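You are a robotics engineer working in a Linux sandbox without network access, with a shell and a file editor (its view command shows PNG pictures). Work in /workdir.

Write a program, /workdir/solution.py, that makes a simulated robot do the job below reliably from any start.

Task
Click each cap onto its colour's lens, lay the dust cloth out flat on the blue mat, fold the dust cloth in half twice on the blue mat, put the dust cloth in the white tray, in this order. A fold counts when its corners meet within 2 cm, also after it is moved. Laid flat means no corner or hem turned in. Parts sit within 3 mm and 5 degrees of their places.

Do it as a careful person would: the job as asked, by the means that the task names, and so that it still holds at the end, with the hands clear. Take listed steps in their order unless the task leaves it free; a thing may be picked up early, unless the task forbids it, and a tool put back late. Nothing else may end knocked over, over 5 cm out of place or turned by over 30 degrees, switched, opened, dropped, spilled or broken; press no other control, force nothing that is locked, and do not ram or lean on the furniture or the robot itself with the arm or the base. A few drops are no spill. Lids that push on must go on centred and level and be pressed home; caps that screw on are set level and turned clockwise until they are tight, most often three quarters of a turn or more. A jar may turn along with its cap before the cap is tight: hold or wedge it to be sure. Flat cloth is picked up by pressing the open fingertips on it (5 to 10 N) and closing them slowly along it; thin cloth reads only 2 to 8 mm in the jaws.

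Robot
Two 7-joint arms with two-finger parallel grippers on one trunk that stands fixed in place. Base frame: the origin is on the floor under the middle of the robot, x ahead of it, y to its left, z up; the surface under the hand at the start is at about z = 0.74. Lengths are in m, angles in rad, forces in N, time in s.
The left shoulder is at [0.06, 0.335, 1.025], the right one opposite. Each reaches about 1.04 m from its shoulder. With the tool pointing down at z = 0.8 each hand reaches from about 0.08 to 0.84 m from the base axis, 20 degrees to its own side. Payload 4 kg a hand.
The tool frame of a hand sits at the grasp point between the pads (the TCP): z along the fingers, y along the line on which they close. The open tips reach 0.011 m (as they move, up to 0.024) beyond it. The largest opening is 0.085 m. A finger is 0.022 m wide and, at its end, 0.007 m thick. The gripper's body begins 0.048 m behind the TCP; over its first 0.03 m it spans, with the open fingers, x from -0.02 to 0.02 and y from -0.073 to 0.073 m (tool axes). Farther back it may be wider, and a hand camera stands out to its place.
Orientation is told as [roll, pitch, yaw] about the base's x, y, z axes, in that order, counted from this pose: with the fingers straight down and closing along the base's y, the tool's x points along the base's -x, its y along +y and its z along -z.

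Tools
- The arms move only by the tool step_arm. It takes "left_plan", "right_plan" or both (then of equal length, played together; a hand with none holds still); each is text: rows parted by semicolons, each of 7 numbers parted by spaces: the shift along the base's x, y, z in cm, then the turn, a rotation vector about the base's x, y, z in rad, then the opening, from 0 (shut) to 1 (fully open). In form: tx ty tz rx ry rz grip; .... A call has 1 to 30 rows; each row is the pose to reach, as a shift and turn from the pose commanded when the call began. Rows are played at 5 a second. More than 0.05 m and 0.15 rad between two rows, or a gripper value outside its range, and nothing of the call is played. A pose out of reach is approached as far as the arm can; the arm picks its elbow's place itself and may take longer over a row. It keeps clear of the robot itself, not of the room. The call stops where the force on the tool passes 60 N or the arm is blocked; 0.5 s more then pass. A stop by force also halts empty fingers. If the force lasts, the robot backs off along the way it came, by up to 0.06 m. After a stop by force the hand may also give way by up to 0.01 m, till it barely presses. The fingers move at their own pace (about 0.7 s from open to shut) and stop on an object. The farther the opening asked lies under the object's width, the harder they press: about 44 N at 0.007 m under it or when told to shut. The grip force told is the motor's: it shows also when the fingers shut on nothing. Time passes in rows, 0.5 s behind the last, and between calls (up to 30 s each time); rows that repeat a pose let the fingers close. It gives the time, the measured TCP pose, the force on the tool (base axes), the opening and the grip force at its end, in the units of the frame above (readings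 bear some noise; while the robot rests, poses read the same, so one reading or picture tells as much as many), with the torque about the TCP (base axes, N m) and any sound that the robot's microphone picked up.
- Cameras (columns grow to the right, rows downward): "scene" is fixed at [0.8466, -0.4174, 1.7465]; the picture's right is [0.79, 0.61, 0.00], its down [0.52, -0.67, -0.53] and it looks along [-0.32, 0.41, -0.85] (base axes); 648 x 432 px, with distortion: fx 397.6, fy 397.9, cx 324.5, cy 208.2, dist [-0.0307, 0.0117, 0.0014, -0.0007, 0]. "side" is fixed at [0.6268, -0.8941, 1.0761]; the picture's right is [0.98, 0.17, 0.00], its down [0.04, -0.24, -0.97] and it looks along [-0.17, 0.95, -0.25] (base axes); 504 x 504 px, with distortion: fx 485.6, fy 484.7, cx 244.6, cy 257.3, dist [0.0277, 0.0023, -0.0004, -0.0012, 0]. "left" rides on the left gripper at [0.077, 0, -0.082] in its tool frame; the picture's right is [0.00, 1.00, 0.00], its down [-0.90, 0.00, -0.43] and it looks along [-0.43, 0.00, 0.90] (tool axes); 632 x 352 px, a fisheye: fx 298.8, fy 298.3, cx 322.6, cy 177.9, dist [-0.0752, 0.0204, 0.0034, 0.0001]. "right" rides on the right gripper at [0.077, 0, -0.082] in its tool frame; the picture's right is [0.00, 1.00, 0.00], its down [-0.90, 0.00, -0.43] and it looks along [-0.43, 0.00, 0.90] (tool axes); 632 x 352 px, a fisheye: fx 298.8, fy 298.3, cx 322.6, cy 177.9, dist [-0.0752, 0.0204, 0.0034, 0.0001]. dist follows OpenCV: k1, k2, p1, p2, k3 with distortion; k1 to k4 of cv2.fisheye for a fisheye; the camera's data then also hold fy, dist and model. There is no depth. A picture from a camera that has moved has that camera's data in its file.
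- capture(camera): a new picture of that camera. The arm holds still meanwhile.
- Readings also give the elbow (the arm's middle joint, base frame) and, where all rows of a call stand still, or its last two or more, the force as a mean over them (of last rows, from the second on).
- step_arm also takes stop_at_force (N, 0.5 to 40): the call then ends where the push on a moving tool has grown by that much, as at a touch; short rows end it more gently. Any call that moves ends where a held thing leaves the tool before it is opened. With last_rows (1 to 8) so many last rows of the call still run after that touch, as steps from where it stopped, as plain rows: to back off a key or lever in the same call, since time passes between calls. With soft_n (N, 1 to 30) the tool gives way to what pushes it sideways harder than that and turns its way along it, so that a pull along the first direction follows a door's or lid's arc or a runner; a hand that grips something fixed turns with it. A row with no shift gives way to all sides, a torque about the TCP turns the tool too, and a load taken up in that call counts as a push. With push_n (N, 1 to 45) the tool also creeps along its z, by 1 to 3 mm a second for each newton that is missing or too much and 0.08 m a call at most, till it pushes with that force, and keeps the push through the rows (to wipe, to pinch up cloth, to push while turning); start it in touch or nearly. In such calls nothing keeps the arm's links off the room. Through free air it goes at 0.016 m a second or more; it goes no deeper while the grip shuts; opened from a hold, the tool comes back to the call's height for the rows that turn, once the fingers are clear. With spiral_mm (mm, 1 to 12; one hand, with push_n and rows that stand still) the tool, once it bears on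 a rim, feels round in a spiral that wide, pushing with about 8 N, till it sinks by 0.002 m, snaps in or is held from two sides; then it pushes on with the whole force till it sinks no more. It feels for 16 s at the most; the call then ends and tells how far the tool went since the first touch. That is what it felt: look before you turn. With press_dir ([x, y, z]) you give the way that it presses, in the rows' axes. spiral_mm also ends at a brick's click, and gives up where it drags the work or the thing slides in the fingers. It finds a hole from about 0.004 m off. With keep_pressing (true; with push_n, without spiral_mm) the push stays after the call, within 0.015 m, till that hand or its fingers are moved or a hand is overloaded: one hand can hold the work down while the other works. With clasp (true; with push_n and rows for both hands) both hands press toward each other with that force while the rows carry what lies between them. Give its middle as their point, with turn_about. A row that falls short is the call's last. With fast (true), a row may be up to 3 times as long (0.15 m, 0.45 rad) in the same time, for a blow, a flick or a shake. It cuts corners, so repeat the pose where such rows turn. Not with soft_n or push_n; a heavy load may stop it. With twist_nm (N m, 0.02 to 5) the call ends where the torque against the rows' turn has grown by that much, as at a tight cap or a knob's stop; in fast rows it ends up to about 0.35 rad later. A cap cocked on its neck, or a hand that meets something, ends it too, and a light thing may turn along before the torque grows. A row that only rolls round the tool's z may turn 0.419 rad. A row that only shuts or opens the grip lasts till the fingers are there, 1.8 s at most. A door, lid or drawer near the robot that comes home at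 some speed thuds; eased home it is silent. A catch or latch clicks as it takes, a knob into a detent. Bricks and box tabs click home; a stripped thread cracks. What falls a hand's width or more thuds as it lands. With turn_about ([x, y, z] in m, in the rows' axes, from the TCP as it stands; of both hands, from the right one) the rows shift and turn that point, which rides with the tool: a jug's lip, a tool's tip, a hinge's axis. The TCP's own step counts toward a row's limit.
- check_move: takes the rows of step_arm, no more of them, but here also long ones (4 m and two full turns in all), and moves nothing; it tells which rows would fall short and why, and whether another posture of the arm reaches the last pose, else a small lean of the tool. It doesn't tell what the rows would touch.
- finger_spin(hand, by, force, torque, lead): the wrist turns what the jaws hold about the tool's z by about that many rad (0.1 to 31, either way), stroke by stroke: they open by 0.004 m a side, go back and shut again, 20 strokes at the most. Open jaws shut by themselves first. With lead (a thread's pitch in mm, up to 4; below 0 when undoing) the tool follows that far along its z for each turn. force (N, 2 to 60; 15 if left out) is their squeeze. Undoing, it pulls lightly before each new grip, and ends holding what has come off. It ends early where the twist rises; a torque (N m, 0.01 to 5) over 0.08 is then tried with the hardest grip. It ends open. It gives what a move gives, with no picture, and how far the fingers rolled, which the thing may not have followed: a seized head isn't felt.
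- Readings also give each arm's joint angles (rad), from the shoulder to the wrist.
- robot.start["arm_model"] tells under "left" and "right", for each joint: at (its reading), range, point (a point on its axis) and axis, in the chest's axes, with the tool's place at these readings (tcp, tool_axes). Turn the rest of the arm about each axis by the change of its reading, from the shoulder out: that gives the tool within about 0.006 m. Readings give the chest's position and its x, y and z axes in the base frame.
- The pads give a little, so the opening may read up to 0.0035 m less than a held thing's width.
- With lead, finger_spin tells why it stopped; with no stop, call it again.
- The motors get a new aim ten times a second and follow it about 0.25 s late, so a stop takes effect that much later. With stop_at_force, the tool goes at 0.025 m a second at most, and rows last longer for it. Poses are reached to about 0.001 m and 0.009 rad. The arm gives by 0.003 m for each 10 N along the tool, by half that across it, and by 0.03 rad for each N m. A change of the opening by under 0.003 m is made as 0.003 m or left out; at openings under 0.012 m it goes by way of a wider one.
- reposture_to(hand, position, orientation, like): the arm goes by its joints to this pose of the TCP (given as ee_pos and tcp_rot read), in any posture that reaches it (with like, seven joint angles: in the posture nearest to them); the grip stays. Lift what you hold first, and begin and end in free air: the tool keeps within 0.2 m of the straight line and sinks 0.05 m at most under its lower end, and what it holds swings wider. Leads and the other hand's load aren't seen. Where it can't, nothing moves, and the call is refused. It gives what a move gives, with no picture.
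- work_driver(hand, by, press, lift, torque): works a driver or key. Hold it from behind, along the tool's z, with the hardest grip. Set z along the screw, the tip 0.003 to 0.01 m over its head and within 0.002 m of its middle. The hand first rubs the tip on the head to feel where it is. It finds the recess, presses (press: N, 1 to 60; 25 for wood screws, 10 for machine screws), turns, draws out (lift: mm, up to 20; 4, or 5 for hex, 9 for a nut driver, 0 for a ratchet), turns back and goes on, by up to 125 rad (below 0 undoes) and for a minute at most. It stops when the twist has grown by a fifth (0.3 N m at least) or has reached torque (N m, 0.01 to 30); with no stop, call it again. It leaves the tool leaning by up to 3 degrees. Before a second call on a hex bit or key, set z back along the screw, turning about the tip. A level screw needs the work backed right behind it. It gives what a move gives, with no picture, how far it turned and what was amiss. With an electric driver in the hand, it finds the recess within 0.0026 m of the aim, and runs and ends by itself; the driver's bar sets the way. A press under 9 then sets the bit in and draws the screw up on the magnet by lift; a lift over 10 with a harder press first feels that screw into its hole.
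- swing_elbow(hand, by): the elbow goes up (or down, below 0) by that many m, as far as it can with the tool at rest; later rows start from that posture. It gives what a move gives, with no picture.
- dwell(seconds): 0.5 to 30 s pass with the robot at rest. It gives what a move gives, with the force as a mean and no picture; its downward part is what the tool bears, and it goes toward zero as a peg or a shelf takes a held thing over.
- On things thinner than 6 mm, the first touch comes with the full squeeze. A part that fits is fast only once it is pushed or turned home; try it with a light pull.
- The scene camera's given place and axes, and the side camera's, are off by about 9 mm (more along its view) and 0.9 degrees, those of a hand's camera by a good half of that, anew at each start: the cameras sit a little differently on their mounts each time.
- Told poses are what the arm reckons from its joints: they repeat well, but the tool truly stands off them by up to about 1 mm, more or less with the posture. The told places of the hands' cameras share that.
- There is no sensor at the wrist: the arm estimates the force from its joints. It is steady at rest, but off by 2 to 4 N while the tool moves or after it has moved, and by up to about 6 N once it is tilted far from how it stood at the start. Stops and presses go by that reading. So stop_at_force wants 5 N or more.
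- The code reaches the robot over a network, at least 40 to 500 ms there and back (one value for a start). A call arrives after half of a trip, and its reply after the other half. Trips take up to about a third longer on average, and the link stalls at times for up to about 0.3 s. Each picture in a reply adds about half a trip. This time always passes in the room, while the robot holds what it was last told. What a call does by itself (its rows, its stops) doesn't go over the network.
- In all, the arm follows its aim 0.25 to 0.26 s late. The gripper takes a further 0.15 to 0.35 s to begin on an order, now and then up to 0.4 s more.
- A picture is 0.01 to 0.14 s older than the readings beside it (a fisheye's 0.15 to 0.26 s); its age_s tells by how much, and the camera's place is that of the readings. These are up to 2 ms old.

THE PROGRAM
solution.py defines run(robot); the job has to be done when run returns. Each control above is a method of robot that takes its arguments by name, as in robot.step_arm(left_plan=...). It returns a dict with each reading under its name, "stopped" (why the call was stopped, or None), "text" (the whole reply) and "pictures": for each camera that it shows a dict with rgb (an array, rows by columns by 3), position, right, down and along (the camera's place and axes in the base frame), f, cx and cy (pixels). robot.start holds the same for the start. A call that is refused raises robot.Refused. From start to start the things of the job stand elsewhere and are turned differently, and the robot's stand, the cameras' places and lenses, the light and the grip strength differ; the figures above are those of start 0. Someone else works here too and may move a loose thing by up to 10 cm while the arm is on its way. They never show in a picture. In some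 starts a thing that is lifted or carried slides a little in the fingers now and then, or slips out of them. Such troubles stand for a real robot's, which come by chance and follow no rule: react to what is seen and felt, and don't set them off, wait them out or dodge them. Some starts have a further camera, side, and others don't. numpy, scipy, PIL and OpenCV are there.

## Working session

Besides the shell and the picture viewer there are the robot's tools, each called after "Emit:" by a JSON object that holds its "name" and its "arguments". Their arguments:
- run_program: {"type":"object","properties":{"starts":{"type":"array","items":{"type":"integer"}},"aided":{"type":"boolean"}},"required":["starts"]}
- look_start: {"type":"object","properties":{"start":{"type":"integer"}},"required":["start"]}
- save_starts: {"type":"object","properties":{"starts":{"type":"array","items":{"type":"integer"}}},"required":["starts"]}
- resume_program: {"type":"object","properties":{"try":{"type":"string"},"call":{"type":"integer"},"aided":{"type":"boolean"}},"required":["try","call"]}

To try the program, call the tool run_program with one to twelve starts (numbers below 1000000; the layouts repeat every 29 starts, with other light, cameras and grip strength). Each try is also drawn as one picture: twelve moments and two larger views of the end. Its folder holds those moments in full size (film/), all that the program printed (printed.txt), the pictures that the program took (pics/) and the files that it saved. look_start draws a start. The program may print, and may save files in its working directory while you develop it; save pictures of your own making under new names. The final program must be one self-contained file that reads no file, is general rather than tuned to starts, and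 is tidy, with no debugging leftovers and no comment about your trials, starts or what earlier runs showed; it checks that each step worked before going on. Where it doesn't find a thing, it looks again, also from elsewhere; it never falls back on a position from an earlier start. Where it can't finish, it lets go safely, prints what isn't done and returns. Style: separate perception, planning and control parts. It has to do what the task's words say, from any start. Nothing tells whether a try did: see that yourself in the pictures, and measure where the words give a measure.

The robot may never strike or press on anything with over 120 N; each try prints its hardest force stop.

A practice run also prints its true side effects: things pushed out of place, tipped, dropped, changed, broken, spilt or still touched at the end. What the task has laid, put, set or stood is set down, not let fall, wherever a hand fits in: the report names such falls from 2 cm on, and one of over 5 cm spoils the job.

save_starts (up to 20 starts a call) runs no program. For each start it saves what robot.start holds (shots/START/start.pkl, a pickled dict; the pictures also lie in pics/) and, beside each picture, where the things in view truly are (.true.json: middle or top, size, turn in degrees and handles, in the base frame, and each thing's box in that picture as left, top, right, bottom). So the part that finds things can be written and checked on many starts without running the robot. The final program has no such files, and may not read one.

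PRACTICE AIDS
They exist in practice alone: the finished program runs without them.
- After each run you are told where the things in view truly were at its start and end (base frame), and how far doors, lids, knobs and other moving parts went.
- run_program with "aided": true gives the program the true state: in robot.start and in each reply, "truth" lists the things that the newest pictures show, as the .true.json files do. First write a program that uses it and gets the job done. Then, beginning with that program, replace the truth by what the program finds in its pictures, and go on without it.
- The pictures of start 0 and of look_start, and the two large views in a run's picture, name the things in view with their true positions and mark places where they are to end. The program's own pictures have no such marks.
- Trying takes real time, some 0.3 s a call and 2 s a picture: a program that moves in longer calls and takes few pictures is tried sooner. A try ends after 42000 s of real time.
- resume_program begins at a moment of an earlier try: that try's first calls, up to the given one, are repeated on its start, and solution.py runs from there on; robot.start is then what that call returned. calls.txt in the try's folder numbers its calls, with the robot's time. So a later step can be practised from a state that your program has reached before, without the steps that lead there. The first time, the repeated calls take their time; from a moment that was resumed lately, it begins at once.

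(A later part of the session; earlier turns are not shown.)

View /workdir/v/m1.png

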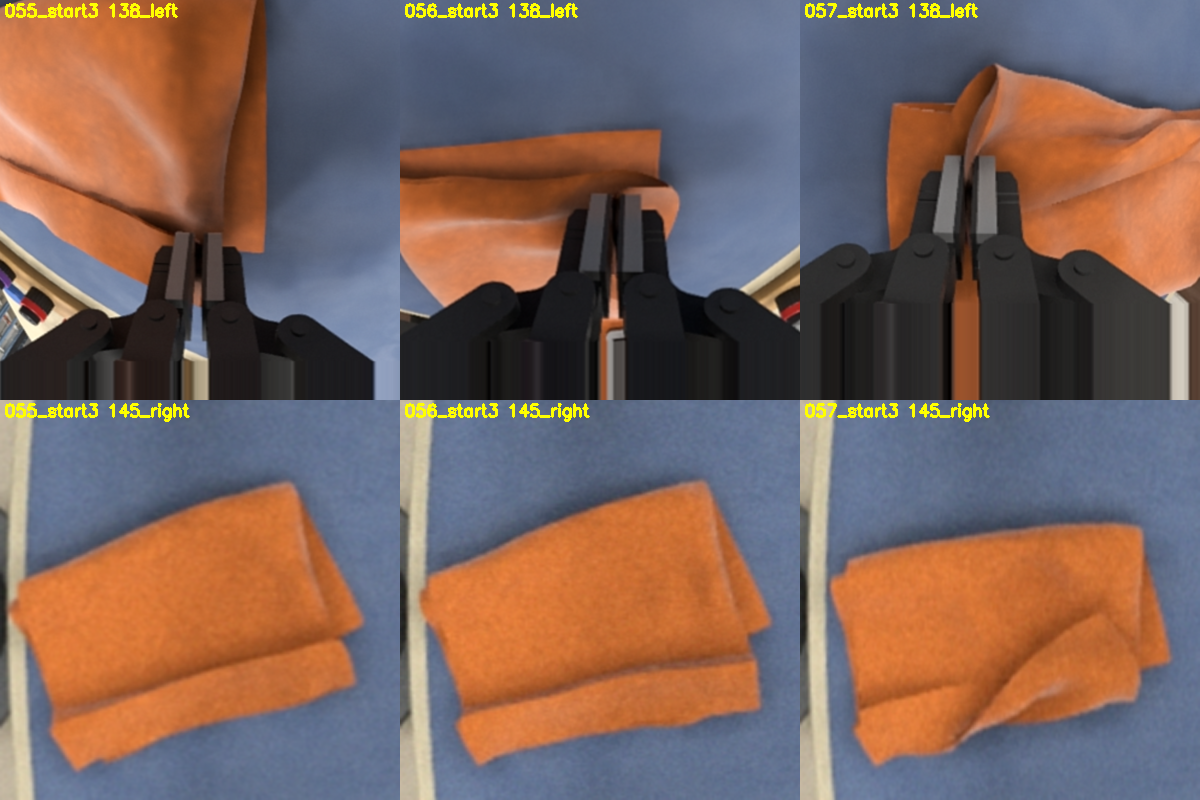

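```bash
cd /workdir; ls; ls src exp dev; wc -l src/*.py; cat mk.sh; cat src/00_head.py src/24_clothplan.py
```

```text
__pycache__
dev
exp
mk.sh
montage.py
pics
pv.sh
runs
shots
solution.py
src
src_bak_049
src_bak_050
src_bak_052
start0
v
dev:
base0.py
cam.py
colors.py
ik.py
last.py
layouts.py
lg.sh
lib.py
masks.py
orth.py
ov.py
pick.py
t_b2.py
t_bundle.py
t_c.py
t_cal.py
t_cor.py
t_flat.py
t_hover.py
t_lens.py
t_mat.py
t_plan.py
t_res.py
t_scene.py
t_sp.py
t_tray.py
t_tray0.py
t_w.py
zoom.py

exp:
a1.py
a2.py
c1.py
c2.py
c3.py
counter
f2.py
g1.py
g2.py
g3.py
g4.py
g5.py
g6.py
g7.py
g8.py
k1.py
p2.py
p3.py
p4.py
p5.py
p6.py
pt.py
r1.py
r2.py
r3.py
s1.py
s2.py
s3.py
t1.py
t2.py
t3.py

src:
00_head.py
10_see.py
12_table.py
14_caps.py
16_cloth.py
18_tray.py
20_kin.py
21_survey.py
22_capplan.py
24_clothplan.py
30_arms.py
35_site.py
40_capjob.py
50_clothjob.py
90_dev.py
   67 src/00_head.py
   97 src/10_see.py
  124 src/12_table.py
  172 src/14_caps.py
  136 src/16_cloth.py
   45 src/18_tray.py
   96 src/20_kin.py
   20 src/21_survey.py
   70 src/22_capplan.py
  263 src/24_clothplan.py
  116 src/30_arms.py
   36 src/35_site.py
  194 src/40_capjob.py
  182 src/50_clothjob.py
   85 src/90_dev.py
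 1703 total
#!/bin/bash
# mk.sh exp.py : library + experiment -> solution.py
cd /workdir; cat src/[0-8]*.py src/90_dev.py $1 > solution.py; python3 -m py_compile solution.py
"""Caps the lenses, spreads the dust cloth, folds it twice and puts it in the tray."""
import re
from collections import namedtuple

import cv2
import numpy as np
from scipy import ndimage
from scipy.spatial.transform import Rotation

HANDS = ("left", "right")
UP = np.array([0.0, 0.0, 1.0])
TABLE_Z = 0.74
MAT_Z = 0.742

DEBUG = {}  # DEV
Pose = namedtuple("Pose", "p R grip")


class Trouble(Exception):
    """A step did not go as planned."""


def unit(v):
    v = np.asarray(v, float)
    return v / np.linalg.norm(v)


def heading(angle):
    return np.array([np.cos(angle), np.sin(angle)])


def azimuth(v):
    return float(np.arctan2(v[1], v[0]))


def wrap(angle, period=2 * np.pi):
    return (angle + period / 2) % period - period / 2


def point(xy, z):
    return np.array([xy[0], xy[1], z], float)


def turn(vector):
    return Rotation.from_rotvec(vector).as_matrix()


def turn_between(first, second):
    return Rotation.from_matrix(second @ first.T).as_rotvec()


def fit(errors, guess, spread, tolerances):
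    """Least squares that ignores outliers; each value is expected within its spread of the guess."""
    guess, spread = np.array(guess, float), np.array(spread, float)
    values = guess.copy()
    for tolerance in tolerances:
        error = errors(values)
        slopes = np.column_stack([(errors(values + step) - error) * 100 for step in np.diag(spread) / 100])
        weighted = slopes.T * (0.1 * tolerance ** 2 / (tolerance ** 2 + error ** 2) ** 2)
        values -= spread * np.linalg.solve(weighted @ slopes + np.eye(len(values)),
                                           weighted @ error + (values - guess) / spread)
    return values


def narrowing(first, last, steps=12):
    return [*np.geomspace(first, last, steps), last, last]



# ---------------------------------------------------------------------------
# Planning: where to take hold of the cloth
# ---------------------------------------------------------------------------

SIDE = {"left": 1, "right": -1}
CORNER_INSET = np.array([0.022, 0.013])
CORNER_OPENING = 0.45
# A pinch on the lying cloth: the fingers close at xy, along the edge there.
Nip = namedtuple("Nip", "xy yaw tilt opening")


def overview_pose(hand, mat):
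    return Pose(np.array([mat.x - 0.06, mat.y + SIDE[hand] * 0.16, TABLE_Z + 0.33]), tool(SIDE[hand] * np.pi / 2, -0.25), 1)


def aside_pose(hand, mat):
    return Pose(np.array([mat.x - 0.17, SIDE[hand] * 0.36, TABLE_Z + 0.28]), tool(SIDE[hand] * np.pi / 2), 1)


def looking_pose(xy, yaw, height):
    """The pose whose camera looks down on a place, clear of the fingers."""
    return Pose(point(xy + 0.054 * heading(yaw), TABLE_Z + height), tool(yaw, -0.25), 1)


def nip_at(hand, xy, yaw, opening):
    """The pinch in reach, both fingertips level, that tilts and turns least from a yaw; None where there is none."""
    options = [(turned, tilt) for turned in (0, -0.17, 0.17, -0.35, 0.35) for tilt in np.arange(-0.75, 0.31, 0.025)]
    for turned, tilt in sorted(options, key=lambda option: 0.35 * abs(option[0]) + abs(option[1])):
        nip = Nip(xy, yaw + turned, tilt, opening)
        if wrist_distance(hand, *nip_pose(nip, 0.04)[:2]) <= WRIST_REACH + 0.005:
            return nip
    return None


def nip_pose(nip, height):
    """The pose with the fingers' lowest edges at a height over the pinch."""
    R = tool(nip.yaw, nip.tilt)
    past = FINGER_HALF_WIDTH * np.clip(nip.tilt / 0.3, -1, 1) * np.cos(nip.tilt) * heading(nip.yaw)
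    edge = FINGER_HALF_WIDTH * abs(np.sin(nip.tilt))
    return Pose(point(nip.xy + past, MAT_Z + height + edge) - TIP_AHEAD * R[:, 2], R, nip.opening)


def corner_nip(hand, corner):
    """The pinch at a corner, and the turn that brings its trailing edge round toward the robot."""
    trailing = corner.ahead if hand == "left" else corner.behind
    xy = corner.xy + CORNER_INSET @ [heading(trailing), heading(trailing + SIDE[hand] * np.pi / 2)]
    swing = wrap(np.pi - trailing)

    def room(nip):
        first = winding(hand, nip_pose(nip, 0))
        last = winding(hand, Pose(np.array([0.6, SIDE[hand] * 0.13, 0.85]), tool(nip.yaw + swing), 0))
        return min(abs(wrap(first)), abs(wrap(last)), 0.5) - max(nip.tilt, 0) - 9 * (abs(last - first + swing) > np.pi) - 0.01 * first

    nips = [nip for way in (1, -1) if (nip := nip_at(hand, xy, trailing + way * np.pi / 2, CORNER_OPENING))]
    if not nips:
        return None
    nip = max(nips, key=room)
    return nip._replace(tilt=min(nip.tilt, -0.3)) if hand == "left" else nip, swing


def short_edge(corners):
    """The two corners, by hand, that most likely end one short edge of the cloth, and can be held uncrossed."""
    pairs = []
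    for right in corners:
        for left in corners:
            way = left.xy - right.xy
            span, across = np.linalg.norm(way), azimuth(way)
            if 0.11 < span < CLOTH_SIZE[1] + 0.015 and corner_nip("left", left) and corner_nip("right", right):
                twist = abs(wrap(right.ahead - across)) + abs(wrap(left.behind - across - np.pi))
                crossed = max(0, abs(wrap(across - np.pi / 2)) - 1.6)
                pairs.append((left.flaw + right.flaw + twist + 5 * crossed, len(pairs), {"left": left, "right": right}))
    DEBUG["pairs"] = [round(p[0], 2) for p in sorted(pairs)]  # DEV
    return min(pairs)[2] if pairs else None


# ---------------------------------------------------------------------------
# Planning: ways for the held cloth
# ---------------------------------------------------------------------------

class SpreadPlan:
    """Hangs the cloth by two corners in front of the table and draws it over the edge on to the mat."""

    def __init__(self, corners, mat):
        self.nips, self.swings = ({hand: corner_nip(hand, corners[hand])[k] for hand in HANDS} for k in (0, 1))
        self.origin = np.array([mat.x - mat.length / 2, np.clip(0, mat.y - 0.04, mat.y + 0.04)])
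        self.across = azimuth(corners["left"].xy - corners["right"].xy)

    def making_room(self, hand):
        """Where the hand that has its corner waits, leaning away from the other corner."""
        nip = self.nips[hand]
        toward = self.across + (np.pi if hand == "left" else 0)
        return tips_at(hand, nip.xy, 0.03, leaned(tool(nip.yaw), toward, 0.45))

    def both(self, ahead, height, lean, grip=0.0, share=1.0, half_span=CLOTH_SIZE[1] / 2 - CORNER_INSET[1] - 0.003):
        across = heading(np.pi / 2 + (1 - share) * wrap(self.across - np.pi / 2))
        return {hand: tips_at(hand, self.origin + [ahead, 0] + SIDE[hand] * half_span * across, height,
                              leaned(tool(self.nips[hand].yaw + share * self.swings[hand]), 0, lean), grip)
                for hand in HANDS}

    def hang(self):
        return [self.both(0.13, 0.18, 0, share=0.6, half_span=0.12), self.both(0.03, 0.36, -0.25), self.both(-0.045, 0.36, -0.3)]

    def lay(self):
        return [self.both(-0.045, 0.30, -0.3), self.both(0.025, 0.28, -0.15), self.both(0.265, 0.06, 0.25),
                self.both(0.325, 0.025, 0.3), self.both(0.36, 0.006, 0.3)]

    def release(self):
        """Opens, and strokes the corners out with the rear fingers."""
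        return [self.both(0.373, 0.006, 0.3, 0.3), self.both(0.415, 0.004, 0.3, 0.3), self.both(0.425, 0.05, 0.3, 0.3)]


def palm_pose(hand, xy, height):
    """The pose whose shut fingertips press on the cloth to slide it."""
    return tips_at(hand, xy, height, leaned(tool(SIDE[hand] * np.pi / 2), 0, 0.3))


def unrolling_stroke(hand, sheet):
    """The stroke that draws a far corner of the lying cloth inward, so that what is turned under there rolls out."""
    return [sheet.middle + ([sheet.length / 2, sheet.width / 2] - np.array(inset)) * [1, SIDE[hand]] @ sheet.axes
            for inset in ((0.055, 0.045), (0.12, 0.095))]


def stretching_strokes(sheet, outline, mat):
    """Strokes that draw the two far corners out till the cloth lies taut."""
    near, far = ({hand: outline.border[np.argmax(outline.border @ ([end, SIDE[hand]] @ sheet.axes))] for hand in HANDS}
                 for end in (-1, 1))
    x = min(max(xy[0] for xy in near.values()) + CLOTH_SIZE[0] + 0.012, mat.x + mat.length / 2 - 0.008)
    y = np.mean([xy[1] for xy in (*near.values(), *far.values())])
    insets = {hand: np.array([0.011, SIDE[hand] * 0.017]) @ sheet.axes for hand in HANDS}
    return {hand: (far[hand] - insets[hand], [x, y + SIDE[hand] * (CLOTH_SIZE[1] / 2 + 0.001)] - insets[hand]) for hand in HANDS}


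EDGE_INSET = 0.02
EDGE_OPENING = 0.5
FOLD_YAW = np.radians(20)
OVERHANG = 0.033


class FirstFoldPlan:
    """Lifts the cloth by the middles of its long edges, so that it hangs in halves, and lays it down aslant.

    The two left corners end up just over the table's edge, where a finger can get under both.
    """

    def __init__(self, corners, mat, table_edge):
        near_right, far_right, far_left, near_left = corners
        self.nips = {}
        for hand, near, far in (("left", near_left, far_left), ("right", near_right, far_right)):
            yaw = azimuth(far - near) + SIDE[hand] * np.pi / 2
            self.nips[hand] = nip_at(hand, (near + far) / 2 - EDGE_INSET * heading(yaw), yaw, EDGE_OPENING)
        self.half_span = np.linalg.norm(self.nips["left"].xy - self.nips["right"].xy) / 2 - 0.001
        size = CLOTH_SIZE / [2, 1]
        overhanging = np.array([table_edge - OVERHANG, min(0.15, mat.y + 0.17)])
        self.goal = Rectangle(*(overhanging + size * [0.5, -0.5] @ Rectangle(0, 0, FOLD_YAW, 0, 0).axes), FOLD_YAW, *size)

    def both(self, ahead, height, lean, grip=0.0):
        crease = self.goal.length / 2 - 0.0235 + ahead
        return {hand: tips_at(hand, self.goal.middle + np.array([crease, SIDE[hand] * self.half_span]) @ self.goal.axes, height,
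                              leaned(tool(FOLD_YAW + SIDE[hand] * np.pi / 2), FOLD_YAW, -lean), grip) for hand in HANDS}

    def hang(self):
        return [self.both(0, 0.2, 0.1), self.both(-0.27, 0.2, 0.25), self.both(-0.26, 0.14, 0.25)]

    def lay(self):
        return [self.both(-0.056, 0.04, 0.3), self.both(0, 0.01, 0.45)]

    def release(self):
        return [{"right": self.both(*stop, 0.45, 0.3)["right"]} for stop in ((0, 0.012), (0.025, 0.05))]


SCOOP_INSET = 0.016
SCOOP_LEAN = 1.35
SCOOP_OPENING = 0.6


class SecondFoldPlan:
    """The right hand takes the overhanging corners and turns them over; the left, still on the crease, goes along."""

    def __init__(self, half, table_edge):
        self.half = half
        self.along, self.across = half.axes
        side = half.corners[3] - SCOOP_INSET * self.across
        self.spot = side + self.along * (table_edge - 0.01 - side[0]) / self.along[0]
        self.overhang = (self.spot - side) @ self.along

    def axes(self, lean, roll=0.0):
        return turn(self.half.yaw * UP) @ leaned(tool(np.pi / 2 - roll), 0, lean)

    def lower_finger_at(self, back, z, R, grip=SCOOP_OPENING):
        upward = R[:, 1] * np.sign(R[2, 1])
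        tip = point(self.spot - back * self.along, z)
        return {"right": Pose(tip + upward * grip * FULL_OPENING / 2 - tip_ahead(grip) * R[:, 2], R, grip)}

    def approach(self):
        level = self.axes(SCOOP_LEAN)
        return [{"right": tips_at("right", [0.45, self.spot[1] - 0.1], 0.17, tool(-np.pi / 2), SCOOP_OPENING)},
                self.lower_finger_at(0.01, TABLE_Z + 0.12, self.axes(0.9, np.pi)),
                {"right": Pose(point(self.spot - 0.03 * self.along, TABLE_Z + 0.12), self.axes(1.0, np.pi / 2), SCOOP_OPENING)},
                self.lower_finger_at(0.03, TABLE_Z + 0.08, self.axes(1.1)), self.lower_finger_at(0.04, TABLE_Z + 0.02, level),
                self.lower_finger_at(0.035, TABLE_Z - 0.031, level), self.lower_finger_at(0, TABLE_Z - 0.031, level)]

    def scoop(self):
        level = self.axes(SCOOP_LEAN)
        return [self.lower_finger_at(0.002, TABLE_Z - 0.005, level),
                *(self.lower_finger_at(0.003, TABLE_Z + 0.008, level, grip) for grip in (0.4, 0.25, 0.1, 0, 0, 0))]

    def flip(self, corner, crease):
        """The arcs of both hands, from where they hold the corners and the crease."""
        landing = self.half.corners[0] + PAR["in"] @ self.half.axes
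        span = (crease - corner) @ self.along - PAR["slack"]
        landings = landing, landing + [span, PAR["far"]] @ self.half.axes
        ways = []
        for share in np.linspace(0, 1, 25):
            angle = np.pi * share
            right, left = (start + (end - start) * (1 - np.cos(angle)) / 2 for start, end in zip((corner, crease), landings))
            rise = abs(np.sin(angle)) ** (1.3 if share < 0.5 else PAR["pow"])
            R = self.axes(max(PAR["lean"], SCOOP_LEAN - share * (SCOOP_LEAN - PAR["lean"]) / 0.7), angle)
            right = Pose(point(right, MAT_Z + 0.011 + 0.11 * rise) - TIP_AHEAD * R[:, 2], R, 0)
            R = leaned(tool(self.half.yaw + np.pi / 2 + PAR["twist"] * angle), self.half.yaw, -0.45 * (1 - share * PAR["up"]))
            ways.append({"right": right, "left": tips_at("left", left, 0.01 + PAR["top"] * rise, R)})
        return ways

    def release(self, poses):
        """The left hand opens and strokes its corner out; only then the right one slips off."""
        left, right = poses["left"], poses["right"]._replace(grip=0.12)
        outward = PAR["out"] @ self.half.axes
        return [*({"left": tips_at("left", tips_of(left)[:2] + share * outward, height, left.R, 0.3)}
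                  for share, height in ((0, 0.01), (1, PAR["h"]), (1.3, 0.07))),
                {"right": right}, {"right": right._replace(p=right.p - 0.02 * right.R[:, 2] - point(0.01 * self.along, 0))}]


PAR = {"in": np.array([0.014, 0.013]), "slack": 0.002, "far": 0.008, "h": 0.009, "pow": 1.6, "lean": 0.7, "twist": 1.0, "up": 0.0, "top": 0.1, "out": np.array([0.035, -0.015])}  # DEV
CLAMP_INSET = 0.028
CLAMP_OPENING = 0.6


class StowPlan:
    """The left hand clamps the folded cloth at its last crease and draws it over the wall into the tray."""

    def __init__(self, folded):
        across = folded.axes[1]
        self.yaw = folded.yaw + np.pi
        self.lead = folded.width / 2 - CLAMP_INSET
        self.spot = folded.middle + self.lead * across
        self.shift = -CLAMP_OPENING * FULL_OPENING / 2 * across
        self.nip = nip_at("left", self.spot - self.shift, self.yaw, CLAMP_OPENING)
        self.across = across

    @staticmethod
    def at(tray, ahead, height, grip=0.0):
        return {"left": tips_at("left", tray.middle + ahead * tray.axes[1], height, tool(tray.yaw + np.pi), grip)}

    def carry(self, tray):
        return [{"left": tips_at("left", self.spot + 0.03 * self.across, 0.04, tool(self.yaw))},
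                self.at(tray, -0.26, 0.05), self.at(tray, -0.16, 0.075), self.at(tray, 0, 0.07)]

    def lower(self, tray):
        return [self.at(tray, self.lead - 0.015, 0.055), self.at(tray, self.lead + 0.012, 0.015)]

    def release(self, tray):
        return [self.at(tray, self.lead + 0.012, 0.015, 0.2), self.at(tray, self.lead + 0.015, 0.06, 0.2)]
```

```bash
cd /workdir; cat src/30_arms.py src/35_site.py src/50_clothjob.py src/90_dev.py; cat exp/a2.py exp/r3.py
```

```text
# ---------------------------------------------------------------------------
# Control: the arms
# ---------------------------------------------------------------------------

EMPTY_WIDTH = 0.001


class Arms:
    """Plays absolute poses on the robot and keeps its newest readings."""

    def __init__(self, robot):
        self.robot = robot
        self.reading = robot.start
        self.snaps = 0
        self.mounts = {camera: np.zeros(6) for camera in robot.start["pictures"]}
        self.grip = {hand: min(1.0, robot.start[hand + "_width"] / FULL_OPENING) for hand in HANDS}

    def pose(self, hand):
        R = Rotation.from_euler("xyz", self.reading[hand + "_tcp_rot"]).as_matrix() @ TOOL_DOWN
        return Pose(np.array(self.reading[hand + "_ee_pos"], float), R, self.grip[hand])

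    def width(self, hand):
        return self.reading[hand + "_width"]

    def force(self, hand):  # DEV
        return np.array(self.reading[hand + "_force"], float)  # DEV
  # DEV
    def note(self, reading):
        self.reading = reading
        self.snaps += any(line.startswith("heard") and ("snap" in line or "click" in line)
                          for line in reading["text"].splitlines())
        return reading

    def holds(self, hand):
        return self.grip[hand] == 0 and self.width(hand) > EMPTY_WIDTH

    def send(self, rows, options):
        plans = {}
        for hand, poses in rows.items():
            now = self.pose(hand)
            plans[hand + "_plan"] = "; ".join(
                " ".join("%.4f" % value for value in [*(100 * (pose.p - now.p)), *turn_between(now.R, pose.R), pose.grip])
                for pose in poses)
        try:
            self.note(self.robot.step_arm(**plans, **options))
        except self.robot.Refused as refusal:
            raise Trouble(f"a move was refused: {refusal}") from refusal
        log_step(self, rows, options)  # DEV
        return self.reading["stopped"] or ""

    def play(self, rows, **options):
        """Plays rows of poses, a list for each hand, to their end or to a touch that the options wait for."""
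        count = max(len(poses) for poses in rows.values())
        rows = {hand: poses + poses[-1:] * (count - len(poses)) for hand, poses in rows.items()}
        first = 0
        while first < count:
            part = {hand: poses[first:first + 30] for hand, poses in rows.items()}
            stopped = self.send(part, options)
            last_row = re.search(r"in row (\d+)", stopped)
            played = int(last_row[1]) if last_row else min(30, count - first)
            first += played
            self.grip.update({hand: poses[played - 1].grip for hand, poses in part.items()})
            missed = max(np.linalg.norm(self.pose(hand).p - poses[played - 1].p) for hand, poses in part.items())
            if "blocked" in stopped or "its limit" in stopped or "out of reach" in self.reading["text"] and missed > 0.008:
                raise Trouble("an arm could not go on")
            if stopped and "left the tool" not in stopped:
                return

    def follow(self, ways, step=0.045, swing=0.14, **options):
        """Moves through waypoints, each a dict of poses by hand."""
        now = {hand: self.pose(hand) for way in ways for hand in way}
        rows = {hand: [] for hand in now}
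        for way in ways:
            goal = {**now, **way}
            count = int(np.ceil(max(
                max(np.linalg.norm(goal[hand].p - now[hand].p) / step,
                    np.linalg.norm(turn_between(now[hand].R, goal[hand].R)) / swing, 1) for hand in now)))
            for hand in now:
                rows[hand] += [between(now[hand], goal[hand], k / count) for k in range(1, count + 1)]
            now = goal
        self.play(rows, **options)

    def winding(self, hand):
        model = self.robot.start["arm_model"][hand]
        return np.pi + np.sign(np.dot(model["axis"][6], model["tool_axes"][2])) * self.reading[hand + "_joint angles"][6]

    def travel(self, goals, **options):
        """Moves through free air, rolling each wrist the way round that keeps it off its stop."""
        rolls = {}
        for hand, goal in goals.items():
            shortest = swing_and_roll(self.pose(hand).R, goal.R)[1]
            wound, wanted = self.winding(hand), winding(hand, goal)
            rolls[hand] = wanted - wound + wrap(shortest - wanted + wound)
            if abs(wrap(wanted)) < WRIST_SLACK and -WRIST_SLACK < wound + shortest < 2 * np.pi + 2 * WRIST_SLACK:
                rolls[hand] = shortest
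        count = max(int(np.ceil(max(
            np.linalg.norm(goal.p - self.pose(hand).p) / 0.045, 1,
            np.hypot(np.linalg.norm(swing_and_roll(self.pose(hand).R, goal.R)[0]), rolls[hand]) / 0.14)))
            for hand, goal in goals.items())
        self.play({hand: [between(self.pose(hand), goal, k / count, rolls[hand]) for k in range(1, count + 1)]
                   for hand, goal in goals.items()}, **options)

    def unflip(self, hand):
        """Turns a shoulder that stands bent over backward, and so near a joint's end, the usual way round."""
        joints = np.array(self.reading[hand + "_joint angles"])
        if joints[1] < 0:
            joints[:3] = wrap(joints[0] + np.pi), -joints[1], wrap(joints[2] + np.pi)
            self.note(self.robot.reposture_to(hand=hand, position=self.reading[hand + "_ee_pos"],
                                              orientation=self.reading[hand + "_tcp_rot"], like=joints.tolist()))
            log("unflip", self.reading["time_s"], str(self.reading[hand + "_joint angles"]))  # DEV

    def look(self, *cameras):
        """Pictures taken once the arms have come to rest."""
        self.note(self.robot.dwell(seconds=0.5))
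        return [View(self.robot.capture(camera=camera)["pictures"][camera], self.mounts[camera]) for camera in cameras]

# ---------------------------------------------------------------------------
# Control: looking round
# ---------------------------------------------------------------------------

class Site:
    """The fixed things of the workplace, measured from several sides by both hand cameras."""

    def __init__(self, arms):
        self.arms = arms
        self.views = {hand: [View(arms.robot.start["pictures"][hand], arms.mounts[hand])] for hand in HANDS}
        for hand in HANDS:
            arms.unflip(hand)
        self.mat = self.first_sight_of_mat()
        self.visit(survey_poses(self.mat))
        self.mats = {hand: calibrate(self.views[hand], self.mat) for hand in HANDS}
        self.mat = Rectangle(*np.mean(list(self.mats.values()), 0))
        self.table_edge = table_front(self.views["right"], self.mats["right"]) or table_front(self.views["left"], self.mats["left"])

    def visit(self, poses):
        """Takes a picture from each pose, in the order that rolls the wrists least."""
        ordered = {hand: sorted(stops, key=lambda pose: abs(winding(hand, pose) - self.arms.winding(hand)))
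                   for hand, stops in poses.items()}
        for stop in zip(*ordered.values()):
            self.arms.travel(dict(zip(ordered, stop)))
            for hand, view in zip(ordered, self.arms.look(*ordered)):
                self.views[hand].append(view)

    def first_sight_of_mat(self):
        try:
            return rough_mat([self.views[hand][0] for hand in HANDS])
        except Trouble:
            self.visit({hand: [Pose(np.array([0.5, side * 0.2, 1.1]), tool(side * 0.4), 1)]
                        for hand, side in zip(HANDS, (1, -1))})
            return rough_mat([self.views[hand][-1] for hand in HANDS])



# ---------------------------------------------------------------------------
# Control: the cloth
# ---------------------------------------------------------------------------

PLEAT_WIDTHS = (0.00175, 0.0045)


class ClothWork:
    """Both hands spread the cloth, fold it twice and put it in the tray."""

    def __init__(self, arms, site):
        self.arms, self.site, self.mat = arms, site, site.mat

    def rise(self):
        """Lifts the hands that are near the table."""
        low = {hand: pose._replace(p=pose.p + 0.07 * UP) for hand in HANDS
               if (pose := self.arms.pose(hand)).p[2] < TABLE_Z + 0.12}
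        if low:
            self.arms.follow([low])

    def overview(self):
        """Lifts both hands over the mat and gives the cloth's outline."""
        self.rise()
        self.arms.travel({hand: overview_pose(hand, self.mat) for hand in HANDS})
        outline = Outline(self.arms.look(*HANDS), self.mat)
        log_cloth(self.arms, "overview")  # DEV
        return outline

    def lift(self, hands, height):
        self.arms.follow([{hand: pose._replace(p=pose.p + height * UP) for hand in hands if (pose := self.arms.pose(hand))}])

    def pinch(self, nips, outline, radius, shift=np.zeros(2)):
        """Presses the open fingertips on the cloth, if it still lies as it did, closes them along it and lifts it a little."""
        self.arms.travel({hand: nip_pose(nip, 0.05) for hand, nip in nips.items()})
        self.arms.follow([{hand: nip_pose(nip, 0.004) for hand, nip in nips.items()}])
        if not all(outline.matches(view, nip.xy, radius) for view, nip in zip(self.arms.look(*nips), nips.values())):
            log(" match", DEBUG["match"])  # DEV
            raise Trouble("it has been moved")
        poses = {hand: self.arms.pose(hand) for hand in nips}
        shares = [0, 0, *(np.linspace(0.2, 1, 5) if shift.any() else [1]), 1]
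        self.arms.play({hand: [Pose(pose.p + share * point(shift, 0), pose.R, pose.grip * (1 - share)) for share in shares]
                        for hand, pose in poses.items()}, push_n=7, press_dir=DOWNWARD)
        self.lift(nips, 0.025)
        log(" pinch", DEBUG["match"], ["%.2f %.2f" % (nip.yaw, nip.tilt) for nip in nips.values()], [rel_near(self.arms, hand) for hand in nips])  # DEV

    def has_pleat(self, hand):
        return PLEAT_WIDTHS[0] < self.arms.width(hand) < PLEAT_WIDTHS[1]

    def unpinch(self, nips):
        """Sets the pleats down and opens the fingers along the cloth, which smooths them out."""
        self.arms.follow([{hand: nip_pose(nip, 0.003)._replace(grip=0) for hand, nip in nips.items()}])
        self.arms.play({hand: [self.arms.pose(hand)._replace(grip=share * nip.opening) for share in (0, 0, 1)]
                        for hand, nip in nips.items()}, push_n=5, press_dir=DOWNWARD)
        self.lift(nips, 0.04)

    def take_corner(self, hand, corner, outline):
        """Pinches a corner, looking for it anew after each miss; gives the corner as it was taken."""
        for _ in range(4):
            nip = corner_nip(hand, corner)[0]
            self.pinch({hand: nip}, outline, 0.05)
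            if self.has_pleat(hand):
                return corner
            self.unpinch({hand: nip})
            self.arms.follow([{hand: nip_pose(nip, 0.13)._replace(grip=1)}])
            outline = Outline(self.arms.look(hand), self.mat)
            corner = outline.corner_near(corner.xy, 0.035)
            log(" again", corner and (corner.xy, corner.flaw)); log_cloth(self.arms, "again")  # DEV
            if corner is None or corner_nip(hand, corner) is None:
                break
        raise Trouble("the fingers got no hold of a corner")

    def spread(self, outline):
        corners = short_edge(outline.corners())
        log("spread", DEBUG["pairs"], corners and [k.xy for k in corners.values()])  # DEV
        if corners is None:
            raise Trouble("no two corners show")
        corners["right"] = self.take_corner("right", corners["right"], outline)
        self.arms.follow([{"right": SpreadPlan(corners, self.mat).making_room("right")}])
        corners["left"] = self.take_corner("left", corners["left"], outline)
        plan = SpreadPlan(corners, self.mat)
        self.arms.follow(plan.hang(), step=0.04)
        self.arms.follow(plan.lay(), step=0.025)
        log(" laid", [rel_near(self.arms, hand) for hand in HANDS])  # DEV
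        self.arms.follow(plan.release(), step=0.012)

    def stroke(self, strokes):
        """Presses the shut fingertips on the cloth and slides it over the mat."""
        self.arms.travel({hand: palm_pose(hand, start, 0.05) for hand, (start, _) in strokes.items()})
        self.arms.follow([{hand: palm_pose(hand, start, 0.004) for hand, (start, _) in strokes.items()}])
        self.arms.play({hand: [palm_pose(hand, start + share * (end - start), 0.004) for share in (0, 0, *np.linspace(0, 1, 13))]
                        for hand, (start, end) in strokes.items()}, push_n=6, press_dir=DOWNWARD)
        log(" stroke", list(strokes.values()), [(self.arms.force(hand) / 1000, tips_of(self.arms.pose(hand))) for hand in strokes])  # DEV
        self.lift(strokes, 0.03)

    def smooth(self, outline):
        sheet = outline.sheet(CLOTH_SIZE)
        for hand in HANDS:
            self.stroke({hand: unrolling_stroke(hand, sheet)})
            outline = self.overview()
        self.stroke(stretching_strokes(sheet, outline, self.mat))

    def lay_flat(self):
        """Works on the cloth till it lies flat; gives its outline and its corners."""
        smoothed = 0
        for _ in range(8):
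            outline = self.overview()
            corners = outline.flat_corners()
            log("flat?", corners is not None, DEBUG["flat"], "area %.3f" % (outline.area / CLOTH_SIZE.prod()))  # DEV
            if corners is not None:
                return outline, corners
            if outline.area > 0.9 * CLOTH_SIZE.prod() and smoothed < 2:
                self.smooth(outline)
                smoothed += 1
            else:
                self.spread(outline)
                smoothed = 0
        raise Trouble("it does not lie flat")

    def pinch_middles(self, nips, outline, outward):
        """Pinches the middles of edges, and checks that as much cloth lies on either side of each hand."""
        self.pinch(nips, outline, 0.2)
        for view, hand in zip(self.arms.look(*nips), nips):
            off = to_middle(cloth_rim(view, self.mat), tips_of(self.arms.pose(hand))[:2], outward[hand])
            log(" off", hand, off, DEBUG["ends"])  # DEV
            if not self.has_pleat(hand) or off is not None and np.linalg.norm(off) > 0.0045:
                self.unpinch(nips)
                raise Trouble("the fingers missed the middle of an edge")

    def fold_once(self, outline, corners):
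        plan = FirstFoldPlan(corners, self.mat, self.site.table_edge)
        self.pinch_middles(plan.nips, outline, {hand: nip.yaw for hand, nip in plan.nips.items()})
        self.arms.follow(plan.hang(), step=0.03)
        self.arms.follow(plan.lay(), step=0.025)
        self.arms.follow(plan.release(), step=0.03)
        self.lift(["right"], 0.08)
        self.arms.travel({"right": looking_pose(plan.goal.middle - 0.03 * plan.goal.axes[1], FOLD_YAW + np.pi, 0.26)})
        return self.halved(plan.goal)

    def halved(self, goal):
        half = Outline(self.arms.look("right"), self.mat).sheet(CLOTH_SIZE / [2, 1], goal, self.site.table_edge + 0.005)
        log_cloth(self.arms, "half"); log("half", np.array(half), half.corners[0])  # DEV
        return half

    def fold_again(self, half):
        plan = SecondFoldPlan(half, self.site.table_edge)
        first, *others = plan.approach()
        self.arms.travel(first)
        self.arms.follow(others)
        self.arms.follow(plan.scoop(), step=0.006)
        log(" scoop overhang", plan.overhang, rel_near(self.arms, "right"), [tips_of(self.arms.pose(hand)) for hand in HANDS])  # DEV
        if not self.arms.holds("right"):
            raise Trouble("the fingers closed on nothing")
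        ways = plan.flip(*(tips_of(self.arms.pose(hand))[:2] for hand in ("right", "left")))
        self.arms.follow(ways)
        log_cloth(self.arms, "flipped"); log([(self.arms.width(hand), self.arms.force(hand) / 1000) for hand in HANDS], rel_near(self.arms, "right")); self.arms.look("scene", "left")  # DEV
        self.arms.follow(plan.release(ways[-1]), step=0.015)
        log_cloth(self.arms, "released")  # DEV

    def find_tray(self):
        beside = self.mat.middle + [-0.03, self.mat.width / 2 + 0.14]
        self.arms.travel({"left": looking_pose(beside, np.pi / 2, 0.3), "right": aside_pose("right", self.mat)})
        tray, confirmed = find_tray(self.arms.look("left")[0], self.site.mats["left"])
        log("tray", tray and np.array(tray), confirmed, truth(self.arms.reading).get("white tray", {}).get("top"))  # DEV
        if confirmed < 0.7:
            raise Trouble("the tray is not in sight")
        return tray

    def stow(self, outline):
        folded = outline.sheet(CLOTH_SIZE / 2)
        log("folded", np.array(folded), "area %.3f" % (4 * outline.area / np.prod(CLOTH_SIZE)), "out", folded.outside(outline.border).max())  # DEV
        tray = self.find_tray()
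        plan = StowPlan(folded)
        self.pinch({"left": plan.nip}, outline, 0.15, plan.shift)
        self.arms.follow(plan.carry(tray), step=0.03)
        log_cloth(self.arms, "carried")  # DEV
        self.arms.follow(plan.lower(tray), step=0.03)
        self.arms.follow(plan.release(tray))
        self.arms.travel({"left": looking_pose(tray.middle, np.pi, 0.28)})
        stowed = Outline(self.arms.look("left"), self.mat)
        log_cloth(self.arms, "stowed"); log("in tray", tray.outside(stowed.border).max(), np.array(stowed.sheet(CLOTH_SIZE / 2)))  # DEV

import time as _time
_T=[_time.time()]
QUIET=[True]
def log_step(A,rows,options):
    r=A.reading; gap=min(hand_gap(*[rows[h][k] if h in rows else A.pose(h) for h in HANDS]) for k in range(len(next(iter(rows.values())))))
    odd=['GAP %.3f'%gap]*(gap<0.015)+[l[:150] for l in r['text'].split('\n') if 'out of reach' in l or l.startswith('heard') and 'snap' not in l]
    for h in rows:
        j=r[h+'_joint angles']
        if j[1]<0.2 or abs(j[0])>1.8 or abs(j[6])>2.95: odd.append('%s joints %s'%(h,j))
    if QUIET[0] and not odd and (not r['stopped'] or 'spiral_mm' in options or 'left the tool' in r['stopped']): return
    log('  STEP t=%.1f'%r['time_s'],(r['stopped'] or '')[:110],odd or '',' | '.join('%s %s F%s w%.4f'%(h[0],r[h+'_ee_pos'],r[h+'_force'],r[h+'_width']) for h in rows))
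def truth(r):
    return {t['name']:t for t in (r.get('truth') or [])}
def true_corners(A,show=True):
    c=truth(A.reading).get('dust cloth')
    if not c: return None
    k=np.array(c['own_corners'])
    if show: print('  CLOTH',c['own_corners'],c['lies_open'],c['top_z'],{f'{i}{j}':int(round(1000*np.linalg.norm(k[i]-k[j]))) for i in range(4) for j in range(i)})
    return k
def pinch(A,tg,g0=0.55,force=7,n=10,shift=None,g1=0):
    A.follow([{h:tips_at(h,xy,0.035,R,g0) for h,(xy,R) in tg.items()},{h:tips_at(h,xy,0.002,R,g0) for h,(xy,R) in tg.items()}])
    rows={}
    for h in tg:
        p=A.pose(h); s=shift[h] if shift else np.zeros(3)
        rows[h]=[p]*2+[Pose(p.p+s*k/n,p.R,g0+(g1-g0)*k/n) for k in range(1,n+1)]+[Pose(p.p+s,p.R,g1)]
    return A.play(rows,push_n=force)
def chk(A,hand,poses):
    now=A.pose(hand)
    plan="; ".join(" ".join("%.4f"%v for v in [*(100*(p.p-now.p)),*turn_between(now.R,p.R),p.grip]) for p in poses)
    t=A.robot.check_move(**{hand+'_plan':plan})['text']
    return 'ok' if t.startswith('every') else t[26:200]
def lower_tip_at(p,R,grip):
    w=grip*FULL_OPENING; n=R[:,1]*np.sign(R[2,1])
    return Pose(np.array(p)+n*w/2-(TIP_AHEAD-0.013*grip**2)*R[:,2],R,grip)

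np.set_printoptions(precision=4,suppress=True,legacy='1.25')
def _fmt(a):
    if isinstance(a,(float,np.floating)): return '%.4f'%a
    if isinstance(a,np.ndarray): return '['+' '.join('%.0f'%(1000*x) if abs(x)>0.02 else '%.1f'%(1000*x) for x in a.ravel())+']'
    if isinstance(a,(tuple,list)): return '('+' '.join(_fmt(x) for x in a)+')'
    return str(a)
_LOG=[None]
def log(*a):
    if _LOG[0] is None: _LOG[0]=open('log.txt','w')
    _LOG[0].write(' '.join(_fmt(x) for x in a)+'\n'); _LOG[0].flush()
def true_cap(A,c):
    t=truth(A.reading).get(c+' lens cap'); return t and (np.array(t['centre']),t['tilt'])
def log_cloth(A,tag):
    c=truth(A.reading).get('dust cloth')
    if not c: return None
    k=np.array(c['own_corners']); d={f'{i}{j}':int(round(1000*np.linalg.norm(k[i]-k[j]))) for i in range(4) for j in range(i)}
    near=' '.join('%s:%d'%(a,b) for a,b in d.items() if b<100)
    log(' CLOTH',tag,'t%.0f'%A.reading['time_s'],*(k[:2] if near.count(':')>1 else k),near,'open %.2f'%c['lies_open'],'top %.3f'%c['top_z'])
    return k
def rel(A,hand,p):
    q=A.pose(hand); return (p-tips_of(q))@q.R
def rel_near(A,hand):
    k=true_corners(A,0)
    if k is None: return ''
    t=tips_of(A.pose(hand)); i=np.linalg.norm(k-t,axis=1).argmin(); return ('%s c%d w%.1f'%(hand[0],i,1000*A.width(hand)),rel(A,hand,k[i]))
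def true_ends(A,hand):
    k=true_corners(A,0)
    if k is None: return ''
    t=tips_of(A.pose(hand)); i=np.argsort(np.abs(k[:,1]-t[1]))[:2]
    return [rel(A,hand,k[j]) for j in i]
def save_site(A,S):
    import pickle
    pickle.dump(dict(mounts=A.mounts,mat=tuple(S.mat),mats={h:tuple(m) for h,m in S.mats.items()},edge=S.table_edge,model=A.robot.start['arm_model']),open('site.pkl','wb'))
def load_site(robot,name):
    import pickle
    d=pickle.load(open(f'/workdir/runs/{name}/site.pkl','rb')); robot.start.setdefault('pictures',{}); robot.start['arm_model']=d['model']
    A=Arms(robot); A.mounts=d['mounts']; S=Site.__new__(Site); S.arms=A; S.mat=Rectangle(*d['mat']); S.mats={h:Rectangle(*m) for h,m in d['mats'].items()}; S.table_edge=d['edge']
    for h in HANDS:
        if A.width(h)<0.007: A.grip[h]=0
    return A,S
def resumed(robot):
    import glob,pickle,os
    t=robot.start['time_s']; p=np.array(robot.start['left_ee_pos'])
    found=[f for f in sorted(glob.glob('/workdir/runs/*_start*/site.pkl'))[-40:] if os.path.exists(f[:-8]+'calls.txt') and any(l.split()[3]=='dwell' and abs(float(l.split()[1])-t)<0.06 for l in open(f[:-8]+'calls.txt') if len(l.split())>3)
           and abs(pickle.load(open(f,'rb'))['mat'][1]-truth(robot.start)['blue mat']['top'][1])<0.01]
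    log('site',t,[f.split('/')[-2] for f in found]); A,S=load_site(robot,found[0].split('/')[-2]); save_site(A,S); return A,S
def variant(options):
    import os
    f='/workdir/exp/counter'; k=int(open(f).read()); open(f,'w').write(str(k+1)); v=options[k%len(options)]; log('VARIANT',k,v); return v
def run(robot):
    A=Arms(robot); S=Site(A); save_site(A,S); W=ClothWork(A,S)
    try:
        W.fold_again(W.fold_once(*W.lay_flat()))
        W.stow(W.overview())
    except Trouble as t:
        log('TROUBLE',t); log_cloth(A,'end'); A.look(*HANDS)
def run(robot):
    A,S=resumed(robot); W=ClothWork(A,S)
    PAR.update(variant([{},{'twist':0.5,'out':np.array([0.01,-0.04])},{'twist':0.0,'out':np.array([0.02,-0.035]),'far':0.0}]))
    try:
        W.fold_again(W.halved(Rectangle(0.545,min(0.15,S.mat.y+0.17)-0.106,FOLD_YAW,0.2,0.3)))
        W.overview()
    except Trouble as t:
        log('TROUBLE',t); log(A.reading['text'][:300]); log_cloth(A,'end'); A.look('scene')
```

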